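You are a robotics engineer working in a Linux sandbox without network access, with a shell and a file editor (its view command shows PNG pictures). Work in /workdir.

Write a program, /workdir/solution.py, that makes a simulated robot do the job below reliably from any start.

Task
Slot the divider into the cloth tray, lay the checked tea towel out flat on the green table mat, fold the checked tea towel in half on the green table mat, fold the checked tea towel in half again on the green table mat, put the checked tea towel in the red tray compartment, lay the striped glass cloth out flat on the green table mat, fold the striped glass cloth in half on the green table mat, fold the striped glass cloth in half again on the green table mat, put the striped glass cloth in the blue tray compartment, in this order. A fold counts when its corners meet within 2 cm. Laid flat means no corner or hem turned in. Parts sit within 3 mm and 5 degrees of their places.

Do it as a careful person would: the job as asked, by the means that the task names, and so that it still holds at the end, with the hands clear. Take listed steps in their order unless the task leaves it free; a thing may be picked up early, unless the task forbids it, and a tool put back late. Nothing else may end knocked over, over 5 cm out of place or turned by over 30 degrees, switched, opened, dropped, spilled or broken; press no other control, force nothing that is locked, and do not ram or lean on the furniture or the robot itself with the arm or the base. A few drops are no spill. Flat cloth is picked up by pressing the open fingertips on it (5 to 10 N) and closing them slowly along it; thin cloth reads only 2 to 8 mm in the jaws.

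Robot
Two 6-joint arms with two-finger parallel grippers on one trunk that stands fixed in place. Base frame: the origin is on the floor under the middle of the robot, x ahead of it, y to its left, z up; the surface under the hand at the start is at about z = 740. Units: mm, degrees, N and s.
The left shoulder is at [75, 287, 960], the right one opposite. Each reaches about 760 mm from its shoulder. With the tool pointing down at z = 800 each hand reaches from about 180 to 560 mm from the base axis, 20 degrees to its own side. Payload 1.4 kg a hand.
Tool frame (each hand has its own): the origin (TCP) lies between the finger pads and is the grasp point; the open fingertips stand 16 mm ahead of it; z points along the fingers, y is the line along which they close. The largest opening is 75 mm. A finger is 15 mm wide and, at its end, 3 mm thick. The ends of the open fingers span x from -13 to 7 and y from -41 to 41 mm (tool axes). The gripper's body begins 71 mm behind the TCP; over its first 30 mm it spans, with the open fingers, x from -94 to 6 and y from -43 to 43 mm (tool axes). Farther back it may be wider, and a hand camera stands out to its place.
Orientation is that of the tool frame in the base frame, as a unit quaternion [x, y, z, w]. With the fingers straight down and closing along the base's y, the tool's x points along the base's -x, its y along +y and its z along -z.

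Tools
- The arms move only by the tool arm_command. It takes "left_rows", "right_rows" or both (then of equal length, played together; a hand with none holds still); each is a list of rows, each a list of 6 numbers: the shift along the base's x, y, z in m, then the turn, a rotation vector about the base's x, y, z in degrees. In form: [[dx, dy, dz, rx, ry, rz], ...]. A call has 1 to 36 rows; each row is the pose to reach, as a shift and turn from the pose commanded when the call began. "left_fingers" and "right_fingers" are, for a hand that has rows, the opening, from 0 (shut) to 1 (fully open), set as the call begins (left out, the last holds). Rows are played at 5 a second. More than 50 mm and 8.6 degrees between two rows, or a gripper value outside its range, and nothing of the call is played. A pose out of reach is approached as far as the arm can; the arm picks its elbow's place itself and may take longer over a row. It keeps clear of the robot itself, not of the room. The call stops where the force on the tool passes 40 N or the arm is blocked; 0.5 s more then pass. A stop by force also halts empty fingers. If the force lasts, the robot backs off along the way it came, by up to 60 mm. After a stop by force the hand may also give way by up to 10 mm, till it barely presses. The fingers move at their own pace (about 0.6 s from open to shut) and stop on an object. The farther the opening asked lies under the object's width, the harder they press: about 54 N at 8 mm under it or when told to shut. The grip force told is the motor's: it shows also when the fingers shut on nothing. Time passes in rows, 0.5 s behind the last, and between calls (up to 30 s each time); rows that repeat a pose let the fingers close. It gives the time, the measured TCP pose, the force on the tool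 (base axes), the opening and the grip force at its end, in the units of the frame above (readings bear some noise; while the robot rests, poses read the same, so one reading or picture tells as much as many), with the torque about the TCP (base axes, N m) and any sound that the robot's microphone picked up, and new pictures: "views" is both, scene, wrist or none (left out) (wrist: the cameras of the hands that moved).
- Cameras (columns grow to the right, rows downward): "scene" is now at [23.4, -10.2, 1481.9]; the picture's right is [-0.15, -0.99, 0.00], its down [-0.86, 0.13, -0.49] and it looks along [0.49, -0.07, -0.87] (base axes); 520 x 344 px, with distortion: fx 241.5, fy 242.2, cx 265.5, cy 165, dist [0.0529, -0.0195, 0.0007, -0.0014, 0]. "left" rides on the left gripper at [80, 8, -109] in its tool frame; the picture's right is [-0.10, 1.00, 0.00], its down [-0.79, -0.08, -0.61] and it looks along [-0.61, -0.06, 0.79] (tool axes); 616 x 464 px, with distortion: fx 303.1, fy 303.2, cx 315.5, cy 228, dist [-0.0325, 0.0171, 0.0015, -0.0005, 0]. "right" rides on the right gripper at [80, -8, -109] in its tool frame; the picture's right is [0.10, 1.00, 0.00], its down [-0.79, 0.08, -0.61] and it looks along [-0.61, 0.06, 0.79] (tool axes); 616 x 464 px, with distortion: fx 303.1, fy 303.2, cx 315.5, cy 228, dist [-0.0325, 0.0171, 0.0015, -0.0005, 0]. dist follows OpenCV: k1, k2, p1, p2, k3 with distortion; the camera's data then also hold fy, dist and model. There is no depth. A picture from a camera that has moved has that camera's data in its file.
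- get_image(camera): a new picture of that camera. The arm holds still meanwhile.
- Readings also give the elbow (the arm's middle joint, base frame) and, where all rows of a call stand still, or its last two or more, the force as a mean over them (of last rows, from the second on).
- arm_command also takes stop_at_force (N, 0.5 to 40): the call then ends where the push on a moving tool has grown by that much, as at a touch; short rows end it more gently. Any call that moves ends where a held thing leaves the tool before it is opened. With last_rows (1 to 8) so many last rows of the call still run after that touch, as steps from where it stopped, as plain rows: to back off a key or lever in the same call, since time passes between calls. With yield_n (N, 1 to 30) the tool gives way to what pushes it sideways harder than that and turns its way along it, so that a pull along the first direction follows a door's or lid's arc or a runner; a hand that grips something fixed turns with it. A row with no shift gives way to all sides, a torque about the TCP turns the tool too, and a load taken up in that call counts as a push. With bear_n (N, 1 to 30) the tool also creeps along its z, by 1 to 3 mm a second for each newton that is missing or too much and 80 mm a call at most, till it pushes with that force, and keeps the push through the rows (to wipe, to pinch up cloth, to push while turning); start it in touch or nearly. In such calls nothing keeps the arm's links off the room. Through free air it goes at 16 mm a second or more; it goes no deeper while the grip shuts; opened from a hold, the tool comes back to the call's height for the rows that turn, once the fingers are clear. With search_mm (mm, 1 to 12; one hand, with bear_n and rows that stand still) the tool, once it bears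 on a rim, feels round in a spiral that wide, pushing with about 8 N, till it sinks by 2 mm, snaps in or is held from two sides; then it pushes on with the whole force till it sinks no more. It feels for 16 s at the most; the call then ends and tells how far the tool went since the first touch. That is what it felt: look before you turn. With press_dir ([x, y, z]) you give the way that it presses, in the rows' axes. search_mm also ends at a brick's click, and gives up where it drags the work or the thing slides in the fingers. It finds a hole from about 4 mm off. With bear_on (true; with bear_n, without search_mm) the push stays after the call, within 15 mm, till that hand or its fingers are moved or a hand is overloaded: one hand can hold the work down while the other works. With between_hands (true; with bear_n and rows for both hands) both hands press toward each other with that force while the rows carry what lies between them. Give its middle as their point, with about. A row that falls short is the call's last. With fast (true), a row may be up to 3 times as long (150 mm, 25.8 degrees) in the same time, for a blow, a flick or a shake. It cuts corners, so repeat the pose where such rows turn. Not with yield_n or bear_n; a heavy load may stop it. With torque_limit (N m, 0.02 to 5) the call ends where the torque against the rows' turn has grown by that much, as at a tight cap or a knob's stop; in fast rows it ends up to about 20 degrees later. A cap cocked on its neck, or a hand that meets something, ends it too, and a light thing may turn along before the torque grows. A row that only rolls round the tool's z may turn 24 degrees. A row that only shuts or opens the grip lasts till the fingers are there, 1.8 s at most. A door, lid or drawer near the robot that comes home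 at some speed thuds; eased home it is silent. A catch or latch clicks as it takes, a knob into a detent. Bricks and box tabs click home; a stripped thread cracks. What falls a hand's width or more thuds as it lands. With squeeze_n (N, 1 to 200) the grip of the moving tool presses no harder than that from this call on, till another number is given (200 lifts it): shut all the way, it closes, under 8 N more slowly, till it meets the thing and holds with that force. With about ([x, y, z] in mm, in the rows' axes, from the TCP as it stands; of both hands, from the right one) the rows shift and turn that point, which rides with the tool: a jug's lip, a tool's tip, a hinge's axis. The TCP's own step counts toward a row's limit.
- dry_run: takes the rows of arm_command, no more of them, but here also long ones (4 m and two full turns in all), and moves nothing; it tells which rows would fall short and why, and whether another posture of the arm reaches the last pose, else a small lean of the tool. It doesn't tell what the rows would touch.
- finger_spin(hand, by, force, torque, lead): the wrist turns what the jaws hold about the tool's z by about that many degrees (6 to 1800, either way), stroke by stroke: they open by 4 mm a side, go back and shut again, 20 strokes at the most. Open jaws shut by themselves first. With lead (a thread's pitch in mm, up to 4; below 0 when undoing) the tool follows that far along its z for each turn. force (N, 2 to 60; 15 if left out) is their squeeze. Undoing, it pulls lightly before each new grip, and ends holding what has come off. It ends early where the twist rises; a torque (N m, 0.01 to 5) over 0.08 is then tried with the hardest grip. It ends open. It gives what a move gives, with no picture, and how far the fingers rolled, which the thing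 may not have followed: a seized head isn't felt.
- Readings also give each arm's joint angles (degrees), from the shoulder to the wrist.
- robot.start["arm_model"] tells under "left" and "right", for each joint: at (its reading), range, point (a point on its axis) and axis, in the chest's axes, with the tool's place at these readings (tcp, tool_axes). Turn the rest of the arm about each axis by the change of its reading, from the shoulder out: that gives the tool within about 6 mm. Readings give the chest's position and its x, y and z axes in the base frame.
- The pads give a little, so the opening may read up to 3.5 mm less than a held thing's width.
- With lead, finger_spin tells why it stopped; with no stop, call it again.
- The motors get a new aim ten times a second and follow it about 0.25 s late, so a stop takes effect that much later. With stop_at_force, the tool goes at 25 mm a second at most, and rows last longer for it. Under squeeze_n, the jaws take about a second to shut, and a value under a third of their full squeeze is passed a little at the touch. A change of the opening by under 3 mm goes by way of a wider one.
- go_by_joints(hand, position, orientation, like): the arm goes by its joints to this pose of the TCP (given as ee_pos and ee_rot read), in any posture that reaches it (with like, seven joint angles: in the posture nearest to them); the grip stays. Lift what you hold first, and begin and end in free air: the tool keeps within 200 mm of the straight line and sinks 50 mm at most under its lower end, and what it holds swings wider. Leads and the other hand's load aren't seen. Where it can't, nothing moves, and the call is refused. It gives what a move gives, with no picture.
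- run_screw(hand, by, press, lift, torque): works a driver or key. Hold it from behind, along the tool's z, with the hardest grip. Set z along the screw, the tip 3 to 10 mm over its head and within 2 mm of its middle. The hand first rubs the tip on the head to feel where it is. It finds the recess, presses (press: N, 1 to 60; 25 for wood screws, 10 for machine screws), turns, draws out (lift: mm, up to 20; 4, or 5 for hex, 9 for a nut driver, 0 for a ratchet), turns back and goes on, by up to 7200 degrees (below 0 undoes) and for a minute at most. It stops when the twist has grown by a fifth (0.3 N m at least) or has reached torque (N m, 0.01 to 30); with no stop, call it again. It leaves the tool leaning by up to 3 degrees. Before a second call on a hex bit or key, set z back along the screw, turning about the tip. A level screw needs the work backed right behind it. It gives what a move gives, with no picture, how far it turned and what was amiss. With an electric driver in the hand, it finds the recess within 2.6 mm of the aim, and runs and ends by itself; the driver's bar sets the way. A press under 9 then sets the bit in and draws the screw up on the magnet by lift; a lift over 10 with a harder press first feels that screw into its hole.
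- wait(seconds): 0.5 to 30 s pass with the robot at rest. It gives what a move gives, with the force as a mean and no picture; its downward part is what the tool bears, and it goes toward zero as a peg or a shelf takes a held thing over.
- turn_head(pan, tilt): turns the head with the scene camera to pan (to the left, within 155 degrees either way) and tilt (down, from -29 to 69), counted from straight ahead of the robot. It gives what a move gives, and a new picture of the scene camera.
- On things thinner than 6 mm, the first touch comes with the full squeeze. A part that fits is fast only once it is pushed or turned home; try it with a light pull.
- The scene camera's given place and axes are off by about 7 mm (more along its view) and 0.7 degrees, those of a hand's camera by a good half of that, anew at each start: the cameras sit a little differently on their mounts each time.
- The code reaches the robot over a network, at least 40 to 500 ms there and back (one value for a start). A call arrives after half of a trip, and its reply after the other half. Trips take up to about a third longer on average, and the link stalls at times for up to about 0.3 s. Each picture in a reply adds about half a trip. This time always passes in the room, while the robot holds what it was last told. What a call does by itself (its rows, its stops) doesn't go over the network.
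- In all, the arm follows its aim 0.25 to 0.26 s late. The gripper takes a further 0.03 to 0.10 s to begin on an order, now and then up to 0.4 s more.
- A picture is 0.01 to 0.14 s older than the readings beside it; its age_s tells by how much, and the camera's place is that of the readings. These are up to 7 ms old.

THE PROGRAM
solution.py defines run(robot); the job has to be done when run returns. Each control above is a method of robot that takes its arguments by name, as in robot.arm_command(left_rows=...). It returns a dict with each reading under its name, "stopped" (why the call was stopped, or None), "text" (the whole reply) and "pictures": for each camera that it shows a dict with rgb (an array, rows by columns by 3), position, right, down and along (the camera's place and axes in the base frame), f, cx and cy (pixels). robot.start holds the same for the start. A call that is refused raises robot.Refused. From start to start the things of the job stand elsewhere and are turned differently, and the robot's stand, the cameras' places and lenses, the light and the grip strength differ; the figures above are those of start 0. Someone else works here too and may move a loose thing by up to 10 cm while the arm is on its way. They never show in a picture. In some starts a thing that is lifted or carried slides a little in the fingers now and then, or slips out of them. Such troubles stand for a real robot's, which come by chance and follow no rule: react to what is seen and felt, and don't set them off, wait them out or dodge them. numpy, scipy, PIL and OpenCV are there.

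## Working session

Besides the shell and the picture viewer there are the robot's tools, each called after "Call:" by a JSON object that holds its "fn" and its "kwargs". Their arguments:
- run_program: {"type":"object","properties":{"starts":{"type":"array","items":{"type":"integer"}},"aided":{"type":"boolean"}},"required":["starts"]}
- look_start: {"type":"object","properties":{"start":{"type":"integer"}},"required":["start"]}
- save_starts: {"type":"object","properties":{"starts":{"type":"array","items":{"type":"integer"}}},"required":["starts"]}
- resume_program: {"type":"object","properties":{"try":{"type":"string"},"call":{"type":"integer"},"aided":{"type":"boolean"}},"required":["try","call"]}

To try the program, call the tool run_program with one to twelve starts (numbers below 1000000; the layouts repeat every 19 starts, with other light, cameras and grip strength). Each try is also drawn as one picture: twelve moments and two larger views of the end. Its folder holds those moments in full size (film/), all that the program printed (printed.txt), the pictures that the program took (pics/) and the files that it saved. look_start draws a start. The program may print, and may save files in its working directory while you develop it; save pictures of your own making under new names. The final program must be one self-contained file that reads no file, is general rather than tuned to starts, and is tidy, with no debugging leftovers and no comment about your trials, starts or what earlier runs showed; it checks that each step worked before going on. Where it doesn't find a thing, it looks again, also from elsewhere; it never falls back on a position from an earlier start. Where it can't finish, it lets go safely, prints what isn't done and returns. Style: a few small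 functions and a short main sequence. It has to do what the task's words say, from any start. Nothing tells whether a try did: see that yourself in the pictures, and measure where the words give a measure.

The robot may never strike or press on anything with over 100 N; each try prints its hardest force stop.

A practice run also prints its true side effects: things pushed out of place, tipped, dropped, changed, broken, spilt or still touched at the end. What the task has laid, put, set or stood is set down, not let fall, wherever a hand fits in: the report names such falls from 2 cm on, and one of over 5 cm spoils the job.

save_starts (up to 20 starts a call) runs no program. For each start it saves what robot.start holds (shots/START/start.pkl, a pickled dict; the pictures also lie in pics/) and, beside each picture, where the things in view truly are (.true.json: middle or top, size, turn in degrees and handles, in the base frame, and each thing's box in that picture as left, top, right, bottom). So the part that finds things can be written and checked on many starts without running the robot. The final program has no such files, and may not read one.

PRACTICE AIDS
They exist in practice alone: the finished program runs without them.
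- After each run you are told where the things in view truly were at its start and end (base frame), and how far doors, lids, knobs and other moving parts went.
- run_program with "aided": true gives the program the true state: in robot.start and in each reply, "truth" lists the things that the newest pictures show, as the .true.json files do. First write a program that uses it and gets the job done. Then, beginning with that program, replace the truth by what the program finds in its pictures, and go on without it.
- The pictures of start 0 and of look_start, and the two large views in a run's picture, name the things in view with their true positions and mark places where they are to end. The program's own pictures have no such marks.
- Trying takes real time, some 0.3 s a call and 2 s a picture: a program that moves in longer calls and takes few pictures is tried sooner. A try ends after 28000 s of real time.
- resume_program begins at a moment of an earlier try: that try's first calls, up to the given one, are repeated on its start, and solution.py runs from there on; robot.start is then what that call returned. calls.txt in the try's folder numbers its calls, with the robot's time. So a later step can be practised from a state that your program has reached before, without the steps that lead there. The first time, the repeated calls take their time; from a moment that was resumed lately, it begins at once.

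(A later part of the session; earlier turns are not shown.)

```bash
cd /workdir; ls; ls dev; wc -l dev/p*.py; cat dev/p1_core.py
```

```text
all_scene.png
dev
dev_bak1
dev_bak2
dev_bak3
pics
runs
shots
solution.py
start0
tab.py
v.png
v1.png
v2.png
__pycache__
build.py
cal1.py
cal2.py
cal3.py
cal4.py
cal5.py
cal6.py
cal7.py
clr.py
dbg.py
e1.py
e10.py
e11.py
e12.py
e13.py
e14.py
e15.py
e16.py
e17.py
e18.py
e19.py
e2.py
e20.py
e21.py
e22.py
e3.py
e4.py
e5.py
e6.py
e7.py
e8.py
e9.py
exp.py
flats.py
full.py
kin.py
last.sh
lg.sh
lib0.py
lock
mont.py
off.py
p1_core.py
p2_divider.py
p3_cloth.py
p4_fold.py
p5_job.py
rows.py
tv.py
wtop.py
  533 dev/p1_core.py
  228 dev/p2_divider.py
   84 dev/p3_cloth.py
  205 dev/p4_fold.py
   53 dev/p5_job.py
 1103 total
import re

import cv2
import numpy as np
from scipy import ndimage as ndi
from scipy.optimize import least_squares
from scipy.spatial.transform import Rotation

# Lengths are mm and angles degrees. The frame is the base frame as the head camera sees the mat in it.
TABLE_Z, MAT_Z = 740.0, 741.0
MAT_SIZE = (560.0, 440.0)
TIP = np.array([7.0, 0.0, 16.0])                    # between the fingertips' points, in tool axes
TIP_EDGES = np.array([[7.2, -39, 16], [7.2, 39, 16]])  # what a hand camera sees as the open fingers' points
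JOINT_STIFFNESS = np.array([80.0, 80, 80, 10, 10, 10])  # N m per radian
WHITE = 190.0                                       # the table's grey level in a balanced picture
UP = np.array([0.0, 0.0, 1.0])


class Trouble(Exception):
    """A step that could not be done."""


class Mishap(Exception):
    """A move or grasp that went wrong, after which the step may be tried again."""


# ---------------------------------------------------------------- geometry

def turn(vector):
    """Rotation matrix of a rotation vector in degrees."""
    return cv2.Rodrigues(np.radians(np.asarray(vector, float)))[0]


def turn_vector(matrix):
    return Rotation.from_matrix(matrix).as_rotvec(degrees=True)


def unit(vector):
    return np.asarray(vector, float) / (np.linalg.norm(vector) + 1e-9)


def heading(vector):
    return float(np.degrees(np.arctan2(vector[1], vector[0])))


def towards(angle):
    return np.array([np.cos(np.radians(angle)), np.sin(np.radians(angle))])


def left_of(vector):
    return np.array([-vector[1], vector[0]])


def wrap(angle, period=360.0):
    return (angle + period / 2) % period - period / 2


def at(xy, z):
    return np.array([xy[0], xy[1], z], float)


def facing(yaw, lean=0.0):
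    """Fingers down and closing across `yaw`, their tips swung towards `yaw` by `lean`."""
    return turn([0, 0, yaw]) @ turn([0, -lean, 0]) @ np.diag([-1.0, 1.0, -1.0])


def between(a, b, share):
    return a[0] + (b[0] - a[0]) * share, turn(turn_vector(b[1] @ a[1].T) * share) @ a[1]


def steps_between(a, b, shift, angle):
    return 1 + int(max(np.linalg.norm(b[0] - a[0]) / shift, np.linalg.norm(turn_vector(b[1] @ a[1].T)) / angle))


def rectangle(centre, yaw, size):
    """Corners, anticlockwise from the far right one."""
    along, across = towards(yaw) * size[0] / 2, towards(yaw + 90) * size[1] / 2
    return np.array([centre[:2] + a * along + b * across for a, b in ((1, -1), (1, 1), (-1, 1), (-1, -1))])


def within(corners, places, margin=0.0):
    """Which places lie within an anticlockwise polygon."""
    return np.all([(places - a) @ left_of(unit(b - a)) > margin for a, b in zip(corners, np.roll(corners, -1, 0))], 0)


# ---------------------------------------------------------------- pictures

class View:
    """A picture with its camera; `white` is the colour that this camera gives the table."""

    def __init__(self, picture, white=WHITE):
        self.rgb = np.clip(np.asarray(picture["rgb"]) * (WHITE / white), 0, 255).astype(np.uint8)
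        self.place = np.array(picture["position"], float)
        self.axes = Rotation.from_matrix(np.array([picture[k] for k in ("right", "down", "along")]).T).as_matrix()
        self.lens = np.array([[picture["f"], 0, picture["cx"]],
                              [0, picture.get("fy", picture["f"]), picture["cy"]], [0, 0, 1.0]])
        self.dist = np.array(picture.get("dist", np.zeros(5)), float)

    def rays(self, pixels):
        pixels = np.asarray(pixels, float).reshape(-1, 1, 2)
        flat = (cv2.undistortPoints(pixels, self.lens, self.dist) if len(pixels) else pixels).reshape(-1, 2)
        return np.c_[flat, np.ones(len(flat))]

    def ground(self, pixels, z):
        """Where the pixels' rays meet the level z."""
        rays = self.rays(pixels) @ self.axes.T
        return (self.place + rays * ((z - self.place[2]) / np.minimum(rays[:, 2:], -1e-3)))[:, :2]

    def pixels(self, points):
        local = (np.asarray(points, float).reshape(-1, 3) - self.place) @ self.axes
        x, y = np.clip(local[:, :2] / np.maximum(local[:, 2:], 1.0), -1.6, 1.6).T
        k1, k2, p1, p2, k3 = self.dist
        r2 = x * x + y * y
        radial = 1 + r2 * (k1 + r2 * (k2 + r2 * k3))
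        bent = np.c_[x * radial + 2 * p1 * x * y + p2 * (r2 + 2 * x * x), y * radial + p1 * (r2 + 2 * y * y) + 2 * p2 * x * y]
        return bent * np.diag(self.lens)[:2] + self.lens[:2, 2]


class Plan:
    """A picture redrawn as a map of the table."""

    def __init__(self, view, z=MAT_Z + 2, step=2.0, box=(230, 890, -300, 520)):
        self.origin, self.step = np.array([box[0], box[2]], float), step
        self.places = np.stack(np.meshgrid(np.arange(*box[:2], step), np.arange(*box[2:], step), indexing="ij"), -1)
        pixels = view.pixels(np.c_[self.places.reshape(-1, 2), np.full(self.places[..., 0].size, z)])
        self.pixels = pixels.reshape(self.places.shape).astype(np.float32)
        self.seen = ((self.pixels > 1) & (self.pixels < np.array(view.rgb.shape[1::-1]) - 2)).all(2)
        self.rgb = self.redraw(view.rgb)

    def redraw(self, image):
        return cv2.remap(image, self.pixels, None, cv2.INTER_CUBIC)

    def border(self, mask):
        contours, _ = cv2.findContours(mask.astype(np.uint8), cv2.RETR_EXTERNAL, cv2.CHAIN_APPROX_NONE)
        return self.origin + self.step * max(contours, key=cv2.contourArea)[:, 0, ::-1]


def remounted(place, axes, shift):
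    """A camera pose moved by six numbers in its own axes."""
    return place + axes @ shift[:3], axes @ turn(shift[3:6])


def blobs(mask, least):
    labels, count = ndi.label(mask)
    return np.isin(labels, 1 + np.flatnonzero(np.bincount(labels.ravel(), minlength=count + 1)[1:] >= least))


def is_green(rgb):
    r, g, b = cv2.GaussianBlur(rgb.astype(np.float32), (0, 0), 0.7).transpose(2, 0, 1)
    return (g - (r + b) / 2 > 0.11 * ((r + g + b) / 3 + 15)) & (g > 1.04 * r) & (g > 1.04 * b)


def dyed(rgb, colour, depth=1.35):
    r, g, b = cv2.GaussianBlur(rgb.astype(np.float32), (0, 0), 0.7).transpose(2, 0, 1) + 8
    return (r > depth * g) & (g < 1.35 * b) if colour == "red" else (b > 1.25 * r) & (b > 1.1 * g)


def outline(rgb, mask, reach=4.0):
    """The mask's border to a fraction of a pixel, its outward normals, and the colours inside and outside."""
    gy, gx = np.gradient(cv2.GaussianBlur(mask.astype(np.float32), (0, 0), 2.0))
    v, u = np.nonzero(mask & ~ndi.binary_erosion(mask, border_value=1))
    normals = -np.c_[gx[v, u], gy[v, u]]
    normals /= np.linalg.norm(normals, axis=1, keepdims=True) + 1e-9
    steps = np.arange(-reach + 0.5, reach + 0.6, 0.5)
    line = np.c_[u, v][:, None] + normals[:, None] * steps[:, None]
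    colours = np.stack([ndi.map_coordinates(rgb[..., c].astype(np.float32), [line[..., 1], line[..., 0]], order=1)
                        for c in range(3)], -1)
    inner, outer = colours[:, :3].mean(1), colours[:, -3:].mean(1)
    change = inner - outer
    share = ((colours - outer[:, None]) * change[:, None]).sum(2) / ((change ** 2).sum(1, keepdims=True) + 1e-6)
    points = np.c_[u, v] + normals * (steps[0] - 0.25 + 0.5 * np.clip(share, 0, 1).sum(1))[:, None]
    keep = (line.min((1, 2)) > 1) & (line.max(1) < np.array(mask.shape[::-1]) - 2).all(1)
    return points[keep], normals[keep], inner[keep], outer[keep]


def straight_run(points, tolerance):
    """Which of the points lie on their best line."""
    pairs = np.random.default_rng(0).integers(len(points), size=(120, 2))
    steps = points[pairs[:, 1]] - points[pairs[:, 0]]
    lengths = np.linalg.norm(steps, axis=1, keepdims=True)
    normals = steps[:, ::-1] * [-1, 1] / (lengths + 1e-12)
    near = (np.abs(((points - points[pairs[:, :1]]) * normals[:, None]).sum(2)) < tolerance) & (lengths > 0)
    return near[near.sum(1).argmax()]


def side_lines(view, points, normals, z, yaw, least=40):
    """Sorts border pixels to the sides of a level rectangle; gives (side, ray) for two points of each side."""
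    if len(points) < least:
        return []
    ground = view.ground(points, z)
    outward = (view.ground(points + normals[:, ::-1] * [1, -1], z) - ground)[:, ::-1] * [1, -1]
    outward *= np.sign((outward * (view.ground(points + normals, z) - ground)).sum(1, keepdims=True))
    sides = np.round((np.degrees(np.arctan2(outward[:, 1], outward[:, 0])) - yaw) / 90).astype(int) % 4
    found = []
    for side in range(4):
        flat = view.rays(points)[sides == side, :2]
        if len(flat) >= least and len(flat := flat[straight_run(flat, 0.8 / view.lens[0, 0])]) >= least:
            _, spread, axes = np.linalg.svd(flat - flat.mean(0), full_matrices=False)
            found += [(side, np.r_[flat.mean(0) + end * axes[0] * spread[0] / len(flat) ** 0.5, 1]) for end in (-1, 1)]
    return found


def line_errors(place, axes, lines, corners, z):
    """How far, in about pixels, the sighted sides lie from those of a level rectangle."""
    if not lines:
        return np.zeros(0)
    sides, rays = np.array([side for side, _ in lines]), np.array([ray for _, ray in lines])
    corners = np.c_[corners, np.full(4, z)] - place
    planes = np.cross(corners[sides], corners[(sides + 1) % 4]) @ axes
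    return 300 * (planes * rays).sum(1) / np.hypot(planes[:, 0], planes[:, 1])


def mat_border(view):
    """Where the mat meets the bare table: pixels, outward normals and the table's colours."""
    points, normals, inner, outer = outline(view.rgb, blobs(ndi.binary_opening(is_green(view.rgb), iterations=2), 600))
    table = (outer.min(1) > 0.9 * inner[:, 1]) & (np.ptp(outer, axis=1) < 0.33 * outer.max(1))
    return points[table], normals[table], outer[table]


def mat_lines(view, yaw):
    return side_lines(view, *mat_border(view)[:2], MAT_Z, yaw)


def table_colour(pictures):
    """The colour that a camera gives the table: roughly that of its bright pixels, then that beside the mat."""
    colours = np.vstack([np.asarray(picture["rgb"], float)[::4, ::4].reshape(-1, 3) for picture in pictures])
    low, high = np.percentile(colours.min(1), [85, 97])
    rough = np.median(colours[(colours.min(1) >= low) & (colours.min(1) <= high)], axis=0)
    beside = np.vstack([mat_border(View(picture, rough))[2] for picture in pictures])
    return rough / WHITE * np.percentile(beside, 60, axis=0) if len(beside) > 50 else rough


def finger_points(rgb, guesses):
    """The points of the two dark fingers near the guessed pixels."""
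    found = []
    for u, v in guesses.astype(int):
        patch = cv2.resize(rgb[v - 35:v + 35, u - 35:u + 35, 1].astype(np.float32), None, fx=4, fy=4,
                           interpolation=cv2.INTER_CUBIC)
        labels, _ = ndi.label(patch < (np.percentile(patch, 4) + np.median(patch)) / 2)
        if not labels[-1].any():
            return None
        rows, columns = np.nonzero(labels == np.bincount(labels[-1][labels[-1] > 0]).argmax())
        point = rows < rows.min() + 12
        found.append([u - 35.4 + columns[point].mean() / 4, v - 37.4 + rows[point].mean() / 4])
    return np.array(found)


# ---------------------------------------------------------------- arms

class Arm:
    """Kinematics of one arm, and the gap between its readings and where it truly is."""

    JOINTS = [0, 1, 3, 4, 5, 6]
    # Joint offsets, sag of joints 2 to 4, shift of the foot, shift and turn of the camera: expected value and spread.
    USUAL = np.array([0, 0, 0, 0, 0, 0, 0.04, 0.08, 0.25, 0, 0, 0, 0, 0, 0, 0, 0, 0])
    SPREAD = np.array([1, 1, 1, 3, 2.5, 3.5, 0.02, 0.04, 0.15, 14, 12, 4, 4, 4, 8, 0.4, 0.4, 0.4])

    def __init__(self, side, start):
        model, chest = start["arm_model"][side], np.array(start["chest position"])
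        self.side, self.sign = side, 1 if side == "left" else -1
        self.zero, self.limits = np.array(model["at"])[self.JOINTS], np.array(model["range"])[self.JOINTS]
        self.axes = np.array([unit(model["axis"][j]) for j in self.JOINTS])
        self.points, self.tcp = np.array(model["point"])[self.JOINTS] + chest, model["tcp"] + chest
        self.tool = Rotation.from_matrix(np.array(model["tool_axes"]).T).as_matrix()
        self.errors = self.USUAL.copy()
        self.read(start)
        self.told = self.reading       # the commanded pose, in the readings' terms
        self.aim = self.pose           # the true pose that it stands for
        self.push, self.adrift = 0.0, False
        camera = View(start["pictures"][side])
        self.mount = self.reading[1].T @ (camera.place - self.reading[0]), self.reading[1].T @ camera.axes

    def read(self, reply):
        self.reading = (np.array(reply[self.side + "_ee_pos"], float),
                        Rotation.from_quat(reply[self.side + "_ee_rot"]).as_matrix())
        self.joints = np.array(reply[self.side + "_joint angles"], float)[self.JOINTS]
        self.force, self.width = np.array(reply[self.side + "_contact_force"]), reply[self.side + "_width"]

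    def chain(self, joints):
        """Tool place and axes, and each joint's point and axis."""
        axes, shift, points, pins = np.eye(3), np.zeros(3), [], []
        for point, axis, angle in zip(self.points, self.axes, joints - self.zero):
            points.append(axes @ point + shift)
            pins.append(axes @ axis)
            step = turn(axis * angle)
            shift, axes = shift + axes @ (point - step @ point), axes @ step
        return axes @ self.tcp + shift, axes @ self.tool, np.array(points), np.array(pins)

    def bearing(self, place):
        return heading(place[:2] - self.points[0, :2])

    def solve(self, place, axes):
        """Joint angles for a pose, and whether they reach it with room to spare."""
        joints = np.array([self.bearing(place) * self.axes[0, 2], 30, 80, 50, 90, 0])
        joints[5] = wrap(heading(axes[:, 1]) - 90 - self.bearing(place)) * np.sign(self.chain(joints)[3][5, 2])
        for _ in range(25):
            here, tool, points, pins = self.chain(joints)
            miss = np.r_[place - here, 200 * cv2.Rodrigues(axes @ tool.T)[0].ravel()]
            if np.linalg.norm(miss) < 0.2:
                return joints, joints[2] > 22
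            slopes = np.vstack([np.cross(pins, here - points).T, 200 * pins.T])
            step = np.degrees(np.linalg.solve(slopes.T @ slopes + 25 * np.eye(6), slopes.T @ miss))
            joints = np.clip(joints + step * min(1, 25 / np.abs(step).max()), self.limits[:, 0] + 3, self.limits[:, 1] - 3)
        return joints, False

    def gap(self, joints, errors=None):
        """The turn and shift that take read places to true ones in this posture."""
        errors = self.errors if errors is None else errors
        place, axes, points, pins = self.chain(joints)
        weights = [(1.5, (points[1] + points[2]) / 2), (1.0, (points[2] + points[3]) / 2),
                   (0.5, points[4]), (0.4, points[5]), (0.6, points[5] + 40 * axes[:, 2])]
        bent = joints + errors[:6]
        for j in (1, 2, 3):
            moment = sum(mass * (centre - points[j]) for mass, centre in weights[j - 1:])
            bent[j] += errors[5 + j] * 0.00981 * (pins[j, 1] * moment[0] - pins[j, 0] * moment[1])
        true_place, true_axes, _, _ = self.chain(bent)
        rotation = true_axes @ axes.T
        return rotation, true_place + errors[9:12] - rotation @ place

    @property
    def pose(self):
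        """Where the tool truly is."""
        rotation, shift = self.gap(self.joints)
        return rotation @ self.reading[0] + shift, rotation @ self.reading[1]

    def command(self, place, axes, push=0.0):
        """The pose to tell for a true pose; `push` (N) preloads the soft joints straight down."""
        told = place, axes
        for _ in range(2):
            joints, reached = self.solve(*told)
            rotation, shift = self.gap(joints)
            told = rotation.T @ (place - shift), rotation.T @ axes
        if push:
            here, tool, points, pins = self.chain(joints)
            torques = np.cross(pins, here - points) @ (-push * UP) / 1000
            there, sprung, _, _ = self.chain(joints + np.degrees(torques / JOINT_STIFFNESS))
            told = told[0] + there - here, sprung @ tool.T @ told[1]
        return told

    def reaches(self, place, axes):
        return self.solve(*self.command(place, axes))[1]

    def leaned(self, place, axes):
        """The axes, with the fingers swung away from the shoulder as far as the place needs."""
        pivot = np.r_[towards(self.bearing(place) - 90), 0]
        return next((tried for lean in range(0, 72, 4) if self.reaches(place, tried := turn(lean * pivot) @ axes)), axes)

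    def camera(self, view, joints, errors=None):
        rotation, shift = self.gap(joints, errors)
        errors = self.errors if errors is None else errors
        return remounted(rotation @ view.place + shift, rotation @ view.axes, errors[12:])

    def calibrate(self, sightings, mat):
        """Fits the errors to (view, joints, mat lines) sightings and to the fingers in them; gives the misfit."""
        view = sightings[0][0]
        local = (TIP_EDGES - self.mount[0]) @ self.mount[1]
        steady = np.percentile([s[0].rgb for s in sightings], 75, axis=0)
        seen = finger_points(steady, view.pixels(view.place + local @ view.axes.T))
        if seen is None:
            return np.inf

        def misfit(scaled):
            errors = self.USUAL + scaled * self.SPREAD
            tips = (local - errors[12:15]) @ turn(errors[15:])
            return np.concatenate([line_errors(*self.camera(v, q, errors), lines, mat, MAT_Z) for v, q, lines in sightings]
                                  + [600 * (tips / tips[:, 2:] - view.rays(seen))[:, :2].ravel(), scaled])

        fit = least_squares(misfit, least_squares(misfit, np.zeros(18), max_nfev=8).x, loss="soft_l1", f_scale=2, max_nfev=12)
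        self.errors = self.USUAL + fit.x * self.SPREAD
        return np.median(np.abs(fit.fun[:-22]))


class Rig:
    """The robot with its calibration: takes and gives true poses."""

    def __init__(self, robot):
        self.robot = robot
        self.left, self.right = self.arms = Arm("left", robot.start), Arm("right", robot.start)
        self.head_shift, self.whites = np.zeros(6), {}
        self.mat = None

    def take(self, reply):
        for arm in self.arms:
            arm.read(reply)
        return reply

    def look(self, arm=None):
        """A new picture from a hand, or from the head."""
        name = arm.side if arm else "scene"
        view = View(self.robot.get_image(camera=name)["pictures"][name], self.whites[name])
        view.place, view.axes = arm.camera(view, arm.joints) if arm else remounted(view.place, view.axes, self.head_shift)
        DBG.view(self, name, view)  #DBG
        return view

    def rows(self, paths, speed):
        """Commanded poses, five a second, along straight legs that all the given hands finish together."""
        rows, ends = {arm: [arm.told] for arm in paths}, {}
        legs = {arm: [(*arm.aim, arm.push)] + [(*pose, 0.0)[:3] for pose in path] for arm, path in paths.items()}
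        for k in range(1, max(map(len, legs.values()))):
            spans = {arm: (leg[k - 1], leg[k]) for arm, leg in legs.items() if k < len(leg)}
            pieces = max(steps_between(a, b, 90, 32) for a, b in spans.values())
            for share in np.arange(1, pieces + 1) / pieces:
                goals = {arm: rows[arm][-1] for arm in paths}
                for arm, (a, b) in spans.items():
                    place, axes = between(a, b, share)
                    ends[arm] = place, arm.leaned(place, axes), a[2] + (b[2] - a[2]) * share
                    goals[arm] = arm.command(*ends[arm])
                count = max(steps_between(rows[arm][-1], goals[arm], min(speed / 5, 48), 8) for arm in paths)
                for arm in paths:
                    rows[arm] += [between(rows[arm][-1], goals[arm], s / count) for s in range(1, count + 1)]
        return rows, ends

    def play(self, paths, speed=200.0, hold=0, fingers=None, **options):
        """Plays {arm: [(place, axes[, push]), ...]} together. Gives None, or why the robot stopped."""
        rows, ends = self.rows(paths, speed)
        rows = {arm: poses[1:] + poses[-1:] * hold for arm, poses in rows.items()}
        for first in range(0, max(map(len, rows.values())), 36):
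            call = {arm.side + "_fingers": float(np.clip(mm / 75, 0, 1)) for arm, mm in (fingers or {}).items()}
            for arm, poses in rows.items():
                call[arm.side + "_rows"] = [np.r_[(p - arm.told[0]) / 1000, turn_vector(a @ arm.told[1].T)].tolist()
                                            for p, a in poses[first:first + 36]]
            reply = self.take(self.robot.arm_command(**call, **options))
            short = max(map(float, re.findall(r"short by ([\d.]+) mm", reply["text"])), default=0.0)
            stop = reply["stopped"] or ("out of reach" if short > 8 else None)
            for arm, poses in rows.items():
                arm.told = poses[first:first + 36][-1]
                if stop:
                    arm.told, arm.aim, arm.push = arm.reading, arm.pose, 0.0
                elif arm in ends:
                    arm.aim, arm.push = ends[arm][:2], ends[arm][2]
                arm.adrift |= bool(stop) or "short by" in reply["text"]
            DBG.moved(self, paths, reply)  #DBG
            if stop:
                return stop
        return None

    def move(self, paths, **options):
        if stop := self.play(paths, **options):
            raise Mishap(stop)

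    def grip(self, fingers, squeeze=200, rows=1):
        """Sets {arm: opening} with the hands standing still."""
        self.play({arm: [] for arm in fingers}, hold=rows, fingers=fingers, squeeze_n=squeeze)

    def jump(self, arm, place, axes):
        """Goes through free air by the joints, which also renews the commanded pose."""
        axes = arm.leaned(place, axes)
        told = arm.command(place, axes)
        try:
            reply = self.take(self.robot.go_by_joints(hand=arm.side, position=told[0].tolist(),
                                                      orientation=Rotation.from_matrix(told[1]).as_quat().tolist()))
        except self.robot.Refused:
            return self.play({arm: [(place, axes)]})
        arm.told, arm.aim = (arm.reading, arm.pose) if reply["stopped"] else (told, (place, axes))
        arm.push, arm.adrift = 0.0, bool(reply["stopped"])
        DBG.moved(self, [arm], reply)  #DBG
        return reply["stopped"]

    def park(self, arms=None, wide=False):
        """Takes the hands up and aside, out of the head's view of the mat (wide: of the whole table)."""
        paths = {}
        for arm in arms or self.arms:
            bearing = arm.sign * (55 if wide else 12)
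            place = at(arm.points[0, :2] + 270 * towards(bearing), 960)
            rise = arm.aim[0] + UP * max(0.0, 850 - arm.aim[0][2])
            paths[arm] = [(rise, arm.aim[1]), (place, facing(bearing))]
        self.play(paths, speed=240, hold=1)
        for arm in paths:
            if arm.adrift:
                self.jump(arm, *paths[arm][-1])


def find_mat(rig):
    """Finds the mat, and corrects the head camera's pose by it."""
    for pan, tilt in ((0, 58), (-8, 54), (8, 62)):
        picture = rig.take(rig.robot.turn_head(pan=pan, tilt=tilt))["pictures"]["scene"]
        rig.whites["scene"] = table_colour([picture])
        view = View(picture, rig.whites["scene"])
        rows, columns = np.nonzero(blobs(ndi.binary_opening(is_green(view.rgb), iterations=2), 3000))
        if len(rows) == 0:
            continue
        centre, _, angle = cv2.minAreaRect(view.ground(np.c_[columns, rows], MAT_Z).astype(np.float32))
        lines = mat_lines(view, wrap(angle, 90))
        if len(lines) < 8:
            continue

        def misfit(x):
            seen = line_errors(*remounted(view.place, view.axes, x[3:]), lines, rectangle(x, x[2], MAT_SIZE), MAT_Z)
            return np.r_[seen / 0.3, x[3:] / [7, 7, 14, 0.7, 0.7, 0.7]]

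        fit = least_squares(misfit, np.r_[centre, wrap(angle, 90), np.zeros(6)])
        DBG.say("mat", fit.x, fit.fun[:8])  #DBG
        if np.abs(fit.fun).max() < 6:
            rig.mat_centre, rig.mat_yaw, rig.head_shift = fit.x[:2], fit.x[2], fit.x[3:]
            rig.mat = rectangle(rig.mat_centre, rig.mat_yaw, MAT_SIZE)
            return
    raise Trouble("the green mat is not to be seen")


def calibrate(rig, arm):
    """Looks at the mat's edges from several poses to learn where the hand truly is."""
    poses = [(-320, 90, 930, -15, 0), (-290, -10, 900, -60, 0), (-250, 170, 860, -45, 0), (-240, -60, 840, 10, 0),
             (-130, 130, 870, -95, 0), (-40, 160, 850, -20, 22), (-70, 20, 880, -55, 30), (-250, 120, 1040, -30, 20)]
    pictures, postures = [], []
    for attempt in range(2):
        for ahead, aside, z, yaw, lean in poses:
            place = rig.mat_centre + ahead * towards(rig.mat_yaw) + arm.sign * aside * towards(rig.mat_yaw + 90)
            rig.jump(arm, at(place, z + 25 * attempt), facing(rig.mat_yaw + arm.sign * yaw, lean))
            rig.take(rig.robot.wait(seconds=0.5))
            pictures.append(rig.robot.get_image(camera=arm.side)["pictures"][arm.side])
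            postures.append(arm.joints)
        rig.whites[arm.side] = table_colour(pictures)
        views = [View(picture, rig.whites[arm.side]) for picture in pictures]
        sightings = [(view, joints, mat_lines(view, rig.mat_yaw)) for view, joints in zip(views, postures)]
        misfit = arm.calibrate(sightings, rig.mat)
        arm.aim = arm.pose
        DBG.say("cal", arm.side, misfit, arm.errors, [len(s[2]) // 2 for s in sightings])  #DBG
        if misfit < 2.5 and sum(len(s[2]) for s in sightings) >= 24:
            return
    raise Trouble(f"the {arm.side} hand cannot tell its place from the mat")


def search(rig, finder, name, arm):
    """What the finder makes of the head's picture, or else of the hand's from several places."""
    for place in (None, None, (250, 250, 1030), (330, 100, 1030), (250, 400, 1030)):
        if place:
            rig.play({arm: [(np.array(place) * [1.0, arm.sign, 1.0], facing(0, -8))]}, hold=2)
        found = finder(rig.look(arm if place else None))
        if found is not None:
            return found
        if not place:
            rig.park(wide=True)
    raise Trouble(f"the {name} is not to be seen")
```

```bash
cd /workdir; cat dev/p3_cloth.py; cat dev/p4_fold.py
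```

```text
# ---------------------------------------------------------------- seeing cloth

def closed(mask, radius):
    return ndi.distance_transform_edt(ndi.distance_transform_edt(~mask) <= radius) > radius


def cloth_mask(plan, mat, colour):
    """The cloth of that colour: on the mat all that is not green, beside it what its pattern spans."""
    beside_tray = (plan.places - mat[0]) @ unit(mat[1] - mat[0]) > -30
    own = blobs(dyed(plan.rgb, colour) & beside_tray, 60 / plan.step ** 2)
    other = blobs(dyed(plan.rgb, "blue" if colour == "red" else "red") & beside_tray, 60 / plan.step ** 2)
    mask = closed(own, 24 / plan.step) | within(mat, plan.places, 4) & ~is_green(plan.rgb) & plan.seen
    if other.any():
        mask &= ndi.distance_transform_edt(~own) < ndi.distance_transform_edt(~other)
    labels, count = ndi.label(ndi.binary_opening(mask, iterations=2))
    votes = np.bincount(labels[own], minlength=count + 2)[1:]
    return ndi.binary_fill_holes(labels == 1 + votes.argmax()) if votes.max() * plan.step ** 2 > 1500 else None


def four_corners(border):
    """The widest quadrangle within a border, anticlockwise, with blurred corners sharpened."""
    hull = cv2.convexHull(border.astype(np.float32))[:, 0].astype(float)
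    cross = hull[:, None, 0] * hull[:, 1] - hull[:, None, 1] * hull[:, 0]
    areas = cross[:, :, None] + cross[None] + cross.T[:, None]
    i, j = np.unravel_index(np.ptp(areas, axis=2).argmax(), cross.shape)
    corners = hull[[i, areas[i, j].argmin(), j, areas[i, j].argmax()]]
    sharp = corners.copy()
    for k, corner in enumerate(corners):
        distances, lines = np.linalg.norm(border - corner, axis=1), []
        sides = [unit(corners[(k + turn_by) % 4] - corner) for turn_by in (-1, 1)]
        for side, other in (sides, sides[::-1]):
            run = border[(distances > 10) & (distances < 45) & ((border - corner) @ (side - other) > 0)]
            if len(run) > 5:
                normal = np.linalg.svd(run - run.mean(0))[2][1]
                lines.append(np.r_[normal, normal @ run.mean(0)])
        if len(lines) == 2:
            meeting = np.linalg.lstsq(np.array(lines)[:, :2], np.array(lines)[:, 2], rcond=None)[0]
            if np.linalg.norm(meeting - corner) < 8:
                sharp[k] = meeting
    return sharp


def matched(corners, goal):
    """The corners in the order of the goal's."""
    return max((np.roll(corners, k, 0) for k in range(4)), key=lambda c: ((c - c.mean(0)) * (goal - goal.mean(0))).sum())


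def yaw_of(corners):
    return heading(corners[0] + corners[1] - corners[2] - corners[3] - left_of(corners[1] + corners[2] - corners[0] - corners[3]))


def sides_of(corners):
    """Lengths of the far, left, near and right sides."""
    return np.linalg.norm(np.roll(corners, -1, 0) - corners, axis=1)


class Shape:
    """A cloth's outline on the table; its corners run anticlockwise from the far right one."""

    def __init__(self, plan, mask, mat):
        self.border, self.area = plan.border(mask), mask.sum() * plan.step ** 2
        self.middle, self.on_mat = plan.places[mask].mean(0), within(mat, plan.places[mask]).mean()
        self.corners = matched(four_corners(self.border), mat)

    def depths(self, points):
        """How far the points lie inside the outline."""
        return np.array([cv2.pointPolygonTest(self.border.astype(np.float32), tuple(map(float, p)), True) for p in points])

    def fit(self, size):
        """The rectangle of that size that hugs the outline best, and by how much each side falls short of it."""
        def outside(pose):
            local = (self.border[::3] - pose[:2]) @ np.array([towards(pose[2]), towards(pose[2] + 90)]).T
            return (np.abs(local) - np.divide(size, 2)).max(1)

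        pose = least_squares(lambda x: np.where((d := outside(x)) > 0, d, -3 * np.log1p(np.abs(d) / 3)),
                             np.r_[self.corners.mean(0), yaw_of(self.corners)], diff_step=None, x_scale=[1, 1, 0.3]).x
        corners = rectangle(pose, pose[2], size)
        return corners, np.array([-self.depths(np.linspace(corners[k], corners[(k + 1) % 4], 25)) for k in range(4)])

    def span(self, a, b):
        """Where the line through two points leaves the cloth."""
        along = unit(b - a)
        reach = ((self.border - a) @ along)[np.abs((self.border - a) @ left_of(along)) < 10]
        return a + along * (reach.min() + 2), a + along * (reach.max() - 2)
# ---------------------------------------------------------------- handling cloth

FAR, NEAR = [1, 0], [2, 3]                          # pairs of corners, the left one first


def tip(xy, height, axes, push=0.0):
    """A pose given by its fingertips and their height over the mat."""
    return at(xy, MAT_Z + height) - axes @ TIP, axes, push


def stance(arm, xy, yaw=None, lean=0):
    """The most upright axes, from that lean on, with both fingertips level that reach a spot on the table."""
    for tried in range(lean, 48, 3):
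        axes = facing(arm.bearing(xy) if yaw is None else yaw, tried)
        if arm.reaches(*tip(xy, 0, axes)[:2]):
            return axes
    raise Mishap("a spot on the cloth is out of reach")


def rolled(arm, axes, angle):
    """The axes with the wrist swung to its own side, away from the other arm."""
    return turn([-arm.sign * angle, 0, 0]) @ axes


def touch(rig, spots, opening, push, roll=0):
    """Sets the open fingertips of {arm: (xy, axes)} on the cloth."""
    rig.move({arm: [tip(xy, 75, rolled(arm, axes, roll)), tip(xy, 25, axes)] for arm, (xy, axes) in spots.items()},
             fingers=dict.fromkeys(spots, opening), squeeze_n=200)
    rig.move({arm: [tip(xy, 8, axes)] for arm, (xy, axes) in spots.items()}, speed=50, hold=1)
    aims = {arm: xy + (arm.aim[0] - arm.pose[0])[:2] for arm, (xy, _) in spots.items()}
    rig.move({arm: [tip(aims[arm], 2, axes, push)] for arm, (_, axes) in spots.items()}, speed=50, hold=1)


def check_hold(arms):
    if any(arm.width < 0.45 for arm in arms):
        raise Mishap("the fingers hold no cloth")


def pinch(rig, spots, opening=50, roll=0, least=1.0):
    """Bunches the cloth between the fingers, at least so thick."""
    for push in (7, 10):
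        touch(rig, spots, opening, push, roll)
        rig.grip(dict.fromkeys(spots, 0), squeeze=6, rows=8 if opening > 55 else 6)
        rig.grip(dict.fromkeys(spots, 0), squeeze=50)
        spots = {arm: spot for arm, spot in spots.items() if arm.width < least}
        if not spots:
            return
        rig.grip(dict.fromkeys(spots, opening))
    raise Mishap("the fingers catch too little cloth")


def sweep_off(rig, arms, way):
    """Eases the fingers open and draws them off a fold, upwards and along `way`."""
    poses = {arm: arm.aim for arm in arms}
    for ahead, height, opening, speed in ((6, 0, 18, 30), (36, 22, 18, 60), (42, 60, 45, 100)):
        rig.move({arm: [(place + at(ahead * way, height), axes)] for arm, (place, axes) in poses.items()},
                 speed=speed, hold=int(height == 0), fingers=dict.fromkeys(arms, opening))


def unpinch(rig, spots, opening, ways):
    """Presses the pinches of {arm: (xy, axes)} down and opens them out along their ways."""
    rig.move({arm: [tip(xy, 1, axes, 5)] for arm, (xy, axes) in spots.items()}, speed=50, hold=1)
    rig.move({arm: [tip(xy + ways[arm], 1, axes, 5)] for arm, (xy, axes) in spots.items()},
             speed=120, hold=3, fingers=dict.fromkeys(spots, opening), squeeze_n=200)


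def inset(corners, k, depth):
    return corners[k] + depth * (unit(corners[(k + 1) % 4] - corners[k]) + unit(corners[k - 1] - corners[k]))


def fetch(rig, corners, goal):
    """Draws the cloth towards the goal by its leading corner, along its diagonal at the last."""
    k = ((goal - goal.mean(0)) @ (goal.mean(0) - corners.mean(0))).argmax()
    start, end = inset(corners, k, 34), inset(goal, k, 32)
    bend = np.array([start[0], end[1] + np.clip(start[1] - end[1], *np.multiply([-0.8, 0.8], abs(end[0] - start[0])))])
    way = np.vstack([np.linspace(start, bend, 5), np.linspace(bend, end, 7)[1:]])
    arm = rig.left if np.linalg.norm(start - rig.right.points[0, :2]) > 590 else rig.right
    way = [xy for xy in way if np.linalg.norm(xy - arm.points[0, :2]) < 620] or [start]
    axes, outward = stance(arm, start), unit(goal[k] - goal.mean(0))
    pinch(rig, {arm: (start, axes)}, 44)
    rig.move({arm: [tip(start, 20, axes)] + [tip(xy, 30, axes) for xy in way]
              + [tip(way[-1] + 15 * outward, 45, axes), tip(way[-1] + 10 * outward, 25, axes), tip(way[-1], 6, axes)]}, speed=150)
    unpinch(rig, {arm: (way[-1], axes)}, 48, {arm: 12 * outward})


def stroke(rig, ways, push=4):
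    """Slides the cloth under the fingertips, {arm: (from, to)}."""
    axes = {arm: stance(arm, max(way, key=lambda xy: np.linalg.norm(xy - arm.points[0, :2])), arm.bearing(way[0]))
            for arm, way in ways.items()}
    touch(rig, {arm: (way[0], axes[arm]) for arm, way in ways.items()}, 8, push)
    rig.move({arm: [tip(way[1], 0, axes[arm], push)] for arm, way in ways.items()}, speed=70, hold=1)
    rig.move({arm: [raised(arm.pose, 40)] for arm in ways}, speed=100)


def smooth(rig, corners, goal):
    """Strokes the two corners that are the most amiss to their places, and a little outwards."""
    amiss = goal - corners
    need = np.linalg.norm(amiss, axis=1) + (amiss * (goal - goal.mean(0))).sum(1) / 250
    pair = max((NEAR, FAR, [1, 3], [2, 0]), key=lambda pair: need[pair].sum())
    stroke(rig, {arm: (inset(corners, k, 12), inset(goal, k, 11) + unit(amiss[k]) * min(4, np.linalg.norm(amiss[k]) / 2)
                       + 7 * unit(goal[k] - goal[other])) for arm, k, other in zip(rig.arms, pair, pair[::-1])})


def hang(rig, corners, goal, pair):
    """Lifts the cloth clear by two neighbouring corners and trails it down flat; by the far ones, in over the table's edge."""
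    ahead, depth = unit(goal[0] - goal[3]), np.linalg.norm(goal[0] - goal[3]) - 20
    way, spots, ends = ahead if pair == FAR else -ahead, {}, {}
    for arm, k, other in zip(rig.arms, pair, pair[::-1]):
        along = unit(corners[other] - corners[k])
        inward = left_of(along) * np.sign(left_of(along) @ (corners.mean(0) - corners[k]))
        spots[arm] = (xy := corners[k] + 38 * along + 24 * inward), stance(arm, xy, wrap(heading(inward), 180), 12)
        ends[arm] = goal[k] - 51 * arm.sign * left_of(ahead) - 20 * way

    def carry(*steps, **options):
        rig.move({arm: [tip(xy - back * way, height, facing(heading(ahead), lean)) for back, height, lean in steps]
                  for arm, xy in ends.items()}, **options)
        check_hold(ends)

    pinch(rig, spots, 40)
    rig.move({arm: [raised(arm.aim, 60)] for arm in ends}, speed=100)
    if pair == FAR:
        carry((0.6 * depth, depth + 40, 20), speed=170)
        carry((depth + 80, depth + 50, 12), (depth + 80, depth - 65, 12), (0.4 * depth, 50, 45), (50, 25, 45), (8, 10, 45), speed=150)
    else:
        carry((0.5 * depth, depth + 40, 12), speed=170)
        carry((depth + 30, depth + 30, 12), (depth, depth - 15, 12), (0.4 * depth, 50, 12), (50, 25, 0), (8, 10, 0), speed=150)
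    axes = facing(heading(ahead), 45 if pair == FAR else 0)
    unpinch(rig, {arm: (xy, axes) for arm, xy in ends.items()}, 48, {arm: 22 * arm.sign * left_of(ahead) + 4 * way for arm in ends})


def fold_sideways(rig, shape, size):
    """Lifts the cloth by the ends of its middle line, which runs away from the robot, and lays it down doubled."""
    left, right, corners = rig.left, rig.right, shape.corners
    near, far = shape.span(corners[2:].mean(0), corners[:2].mean(0))
    along, lay = unit(far - near), -left_of(unit(far - near))
    near, far = near + 26 * along + 2 * lay, far - 24 * along + 7 * lay      # the upper half needs more, for its bulge
    spots = {right: (far, stance(right, far, heading(along), 30)), left: (near, stance(left, near, heading(along), 24))}
    drop = size[1] / 2 - 14

    def carry(*steps, **options):
        rig.move({arm: [tip(xy + (ahead - drop / 2) * lay - arm.sign * spread * along, height, rolled(arm, axes, rolls[arm is right]))
                        for ahead, height, spread, *rolls in steps] for arm, (xy, axes) in spots.items()}, **options)
        check_hold(spots)

    pinch(rig, {right: spots[right]}, 44)
    rig.move({right: [tip(far, 5, spots[right][1]), tip(far, 8, rolled(right, spots[right][1], 30))]})
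    pinch(rig, {left: spots[left]}, 44, roll=10)
    carry((drop / 2, 25, 0, 15, 25), (drop / 2, 50, 2, 15, 25), (drop / 2, drop + 22, 2, 15, 25), (-18, drop + 22, 2, 15, 25),
          speed=100, hold=3)
    carry((12, drop - 10, 2, 15, 25), (0.78 * drop, 0.25 * drop, 2, 10, 30), (drop + 2, 12, 2, 3, 40), (drop + 12, 8, 0, 0, 40),
          speed=80, hold=1)
    sweep_off(rig, spots, lay)


def fold_crossways(rig, shape, size):
    """Lifts the doubled cloth by the ends of its middle line, hands facing each other, and trails it down towards the robot."""
    ends = shape.span(shape.corners[1:3].mean(0), shape.corners[[0, 3]].mean(0))
    along, lay = unit(ends[1] - ends[0]), -left_of(unit(ends[1] - ends[0]))
    depth, lean = (24, 24) if size[1] > 180 else (18, 38)
    spots = {arm: (xy := end + arm.sign * depth * along, stance(arm, xy, heading(arm.sign * along), lean))
             for arm, end in zip(rig.arms, ends)}
    drop, last = size[0] / 2 - 36, np.mean(ends, 0)[0] - (rig.mat_centre[0] - MAT_SIZE[0] / 2 + 75)
    first = last - drop - 15

    def carry(*steps, **options):
        rig.move({arm: [tip(xy + ahead * lay - arm.sign * spread * along, height, turn(tilt * at(left_of(lay), 0)) @ axes)
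                        for ahead, height, spread, tilt in steps] for arm, (xy, axes) in spots.items()}, **options)
        check_hold(spots)

    pinch(rig, spots, 72, least=2.5)
    DBG.wtops(rig, "w_pinch", np.mean(ends, 0))  #DBG
    carry((0, 25, 0, 0), (0, 50, 4, 0), (0, drop + 25, 4, 10), (first - 110, drop + 25, 4, 30), speed=100, hold=2)
    carry((first - 110, drop + 5, 4, 30), (first, drop - 20, 4, 30), (first + 0.4 * drop, 0.6 * drop, 4, 38),
          (first + 0.8 * drop, 0.28 * drop, 4, 45), (last - 8, 12, 4, 45), (last, 9, 0, 45), speed=70, hold=1)
    sweep_off(rig, spots, lay)


def slide(rig, corners, middle, yaw):
    """Slides the folded cloth over the mat under the right hand's spread fingertips."""
    arm, start = rig.right, corners.mean(0)
    axes = stance(arm, max(start, middle, key=lambda xy: np.linalg.norm(xy - arm.points[0, :2])), yaw)
    touch(rig, {arm: (start, turn([0, 0, yaw_of(corners) - yaw]) @ axes)}, 70, 4)
    rig.move({arm: [tip(middle + 6 * unit(middle - start), 2, axes, 4)]}, speed=70, hold=1)
    rig.move({arm: [raised(arm.pose, 50)]}, speed=100)


def draw_in(rig, corners, place, yaw):
    """Takes the folded cloth by the middle of its right edge and draws it over the tray's wall to its place."""
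    arm, edge, way = rig.right, corners[[0, 3]].mean(0), towards(yaw - 90)
    outward = towards(yaw_of(corners) - 90)
    end = place + way * (np.linalg.norm(edge - corners.mean(0)) - 35)
    axes = stance(arm, end, yaw)
    first = turn(5 * at(left_of(outward), 0)) @ stance(arm, edge, yaw_of(corners), round(np.degrees(np.arccos(-axes[2, 2]))))
    touch(rig, {arm: (edge - 16 * outward, first)}, 48, 7)
    DBG.shot(rig, arm)  #DBG
    for opening in (40, 32, 24, 16, 8):                 # the finger on the cloth stays put, so the layers do not roll
        rig.move({arm: [tip(edge - (40 - opening / 2) * outward, 2, first, 7)]}, hold=1, fingers={arm: opening}, squeeze_n=200)
    rig.grip({arm: 0}, squeeze=50)
    DBG.shot(rig, arm)  #DBG
    start = edge - 38 * outward
    rig.move({arm: [tip(start, 20, first), tip(start + 45 * outward, 85, axes), tip(end - 130 * way, 85, axes)]}, speed=90)
    check_hold([arm])
    rig.move({arm: [tip(end - 30 * way, 60, axes), tip(end, 30, axes), tip(end, 14, axes)]}, speed=90, hold=1)
    rig.grip({arm: 22})
    rig.move({arm: [tip(end + 20 * way, 16, axes), tip(end + 22 * way, 75, axes)]}, speed=60)
```

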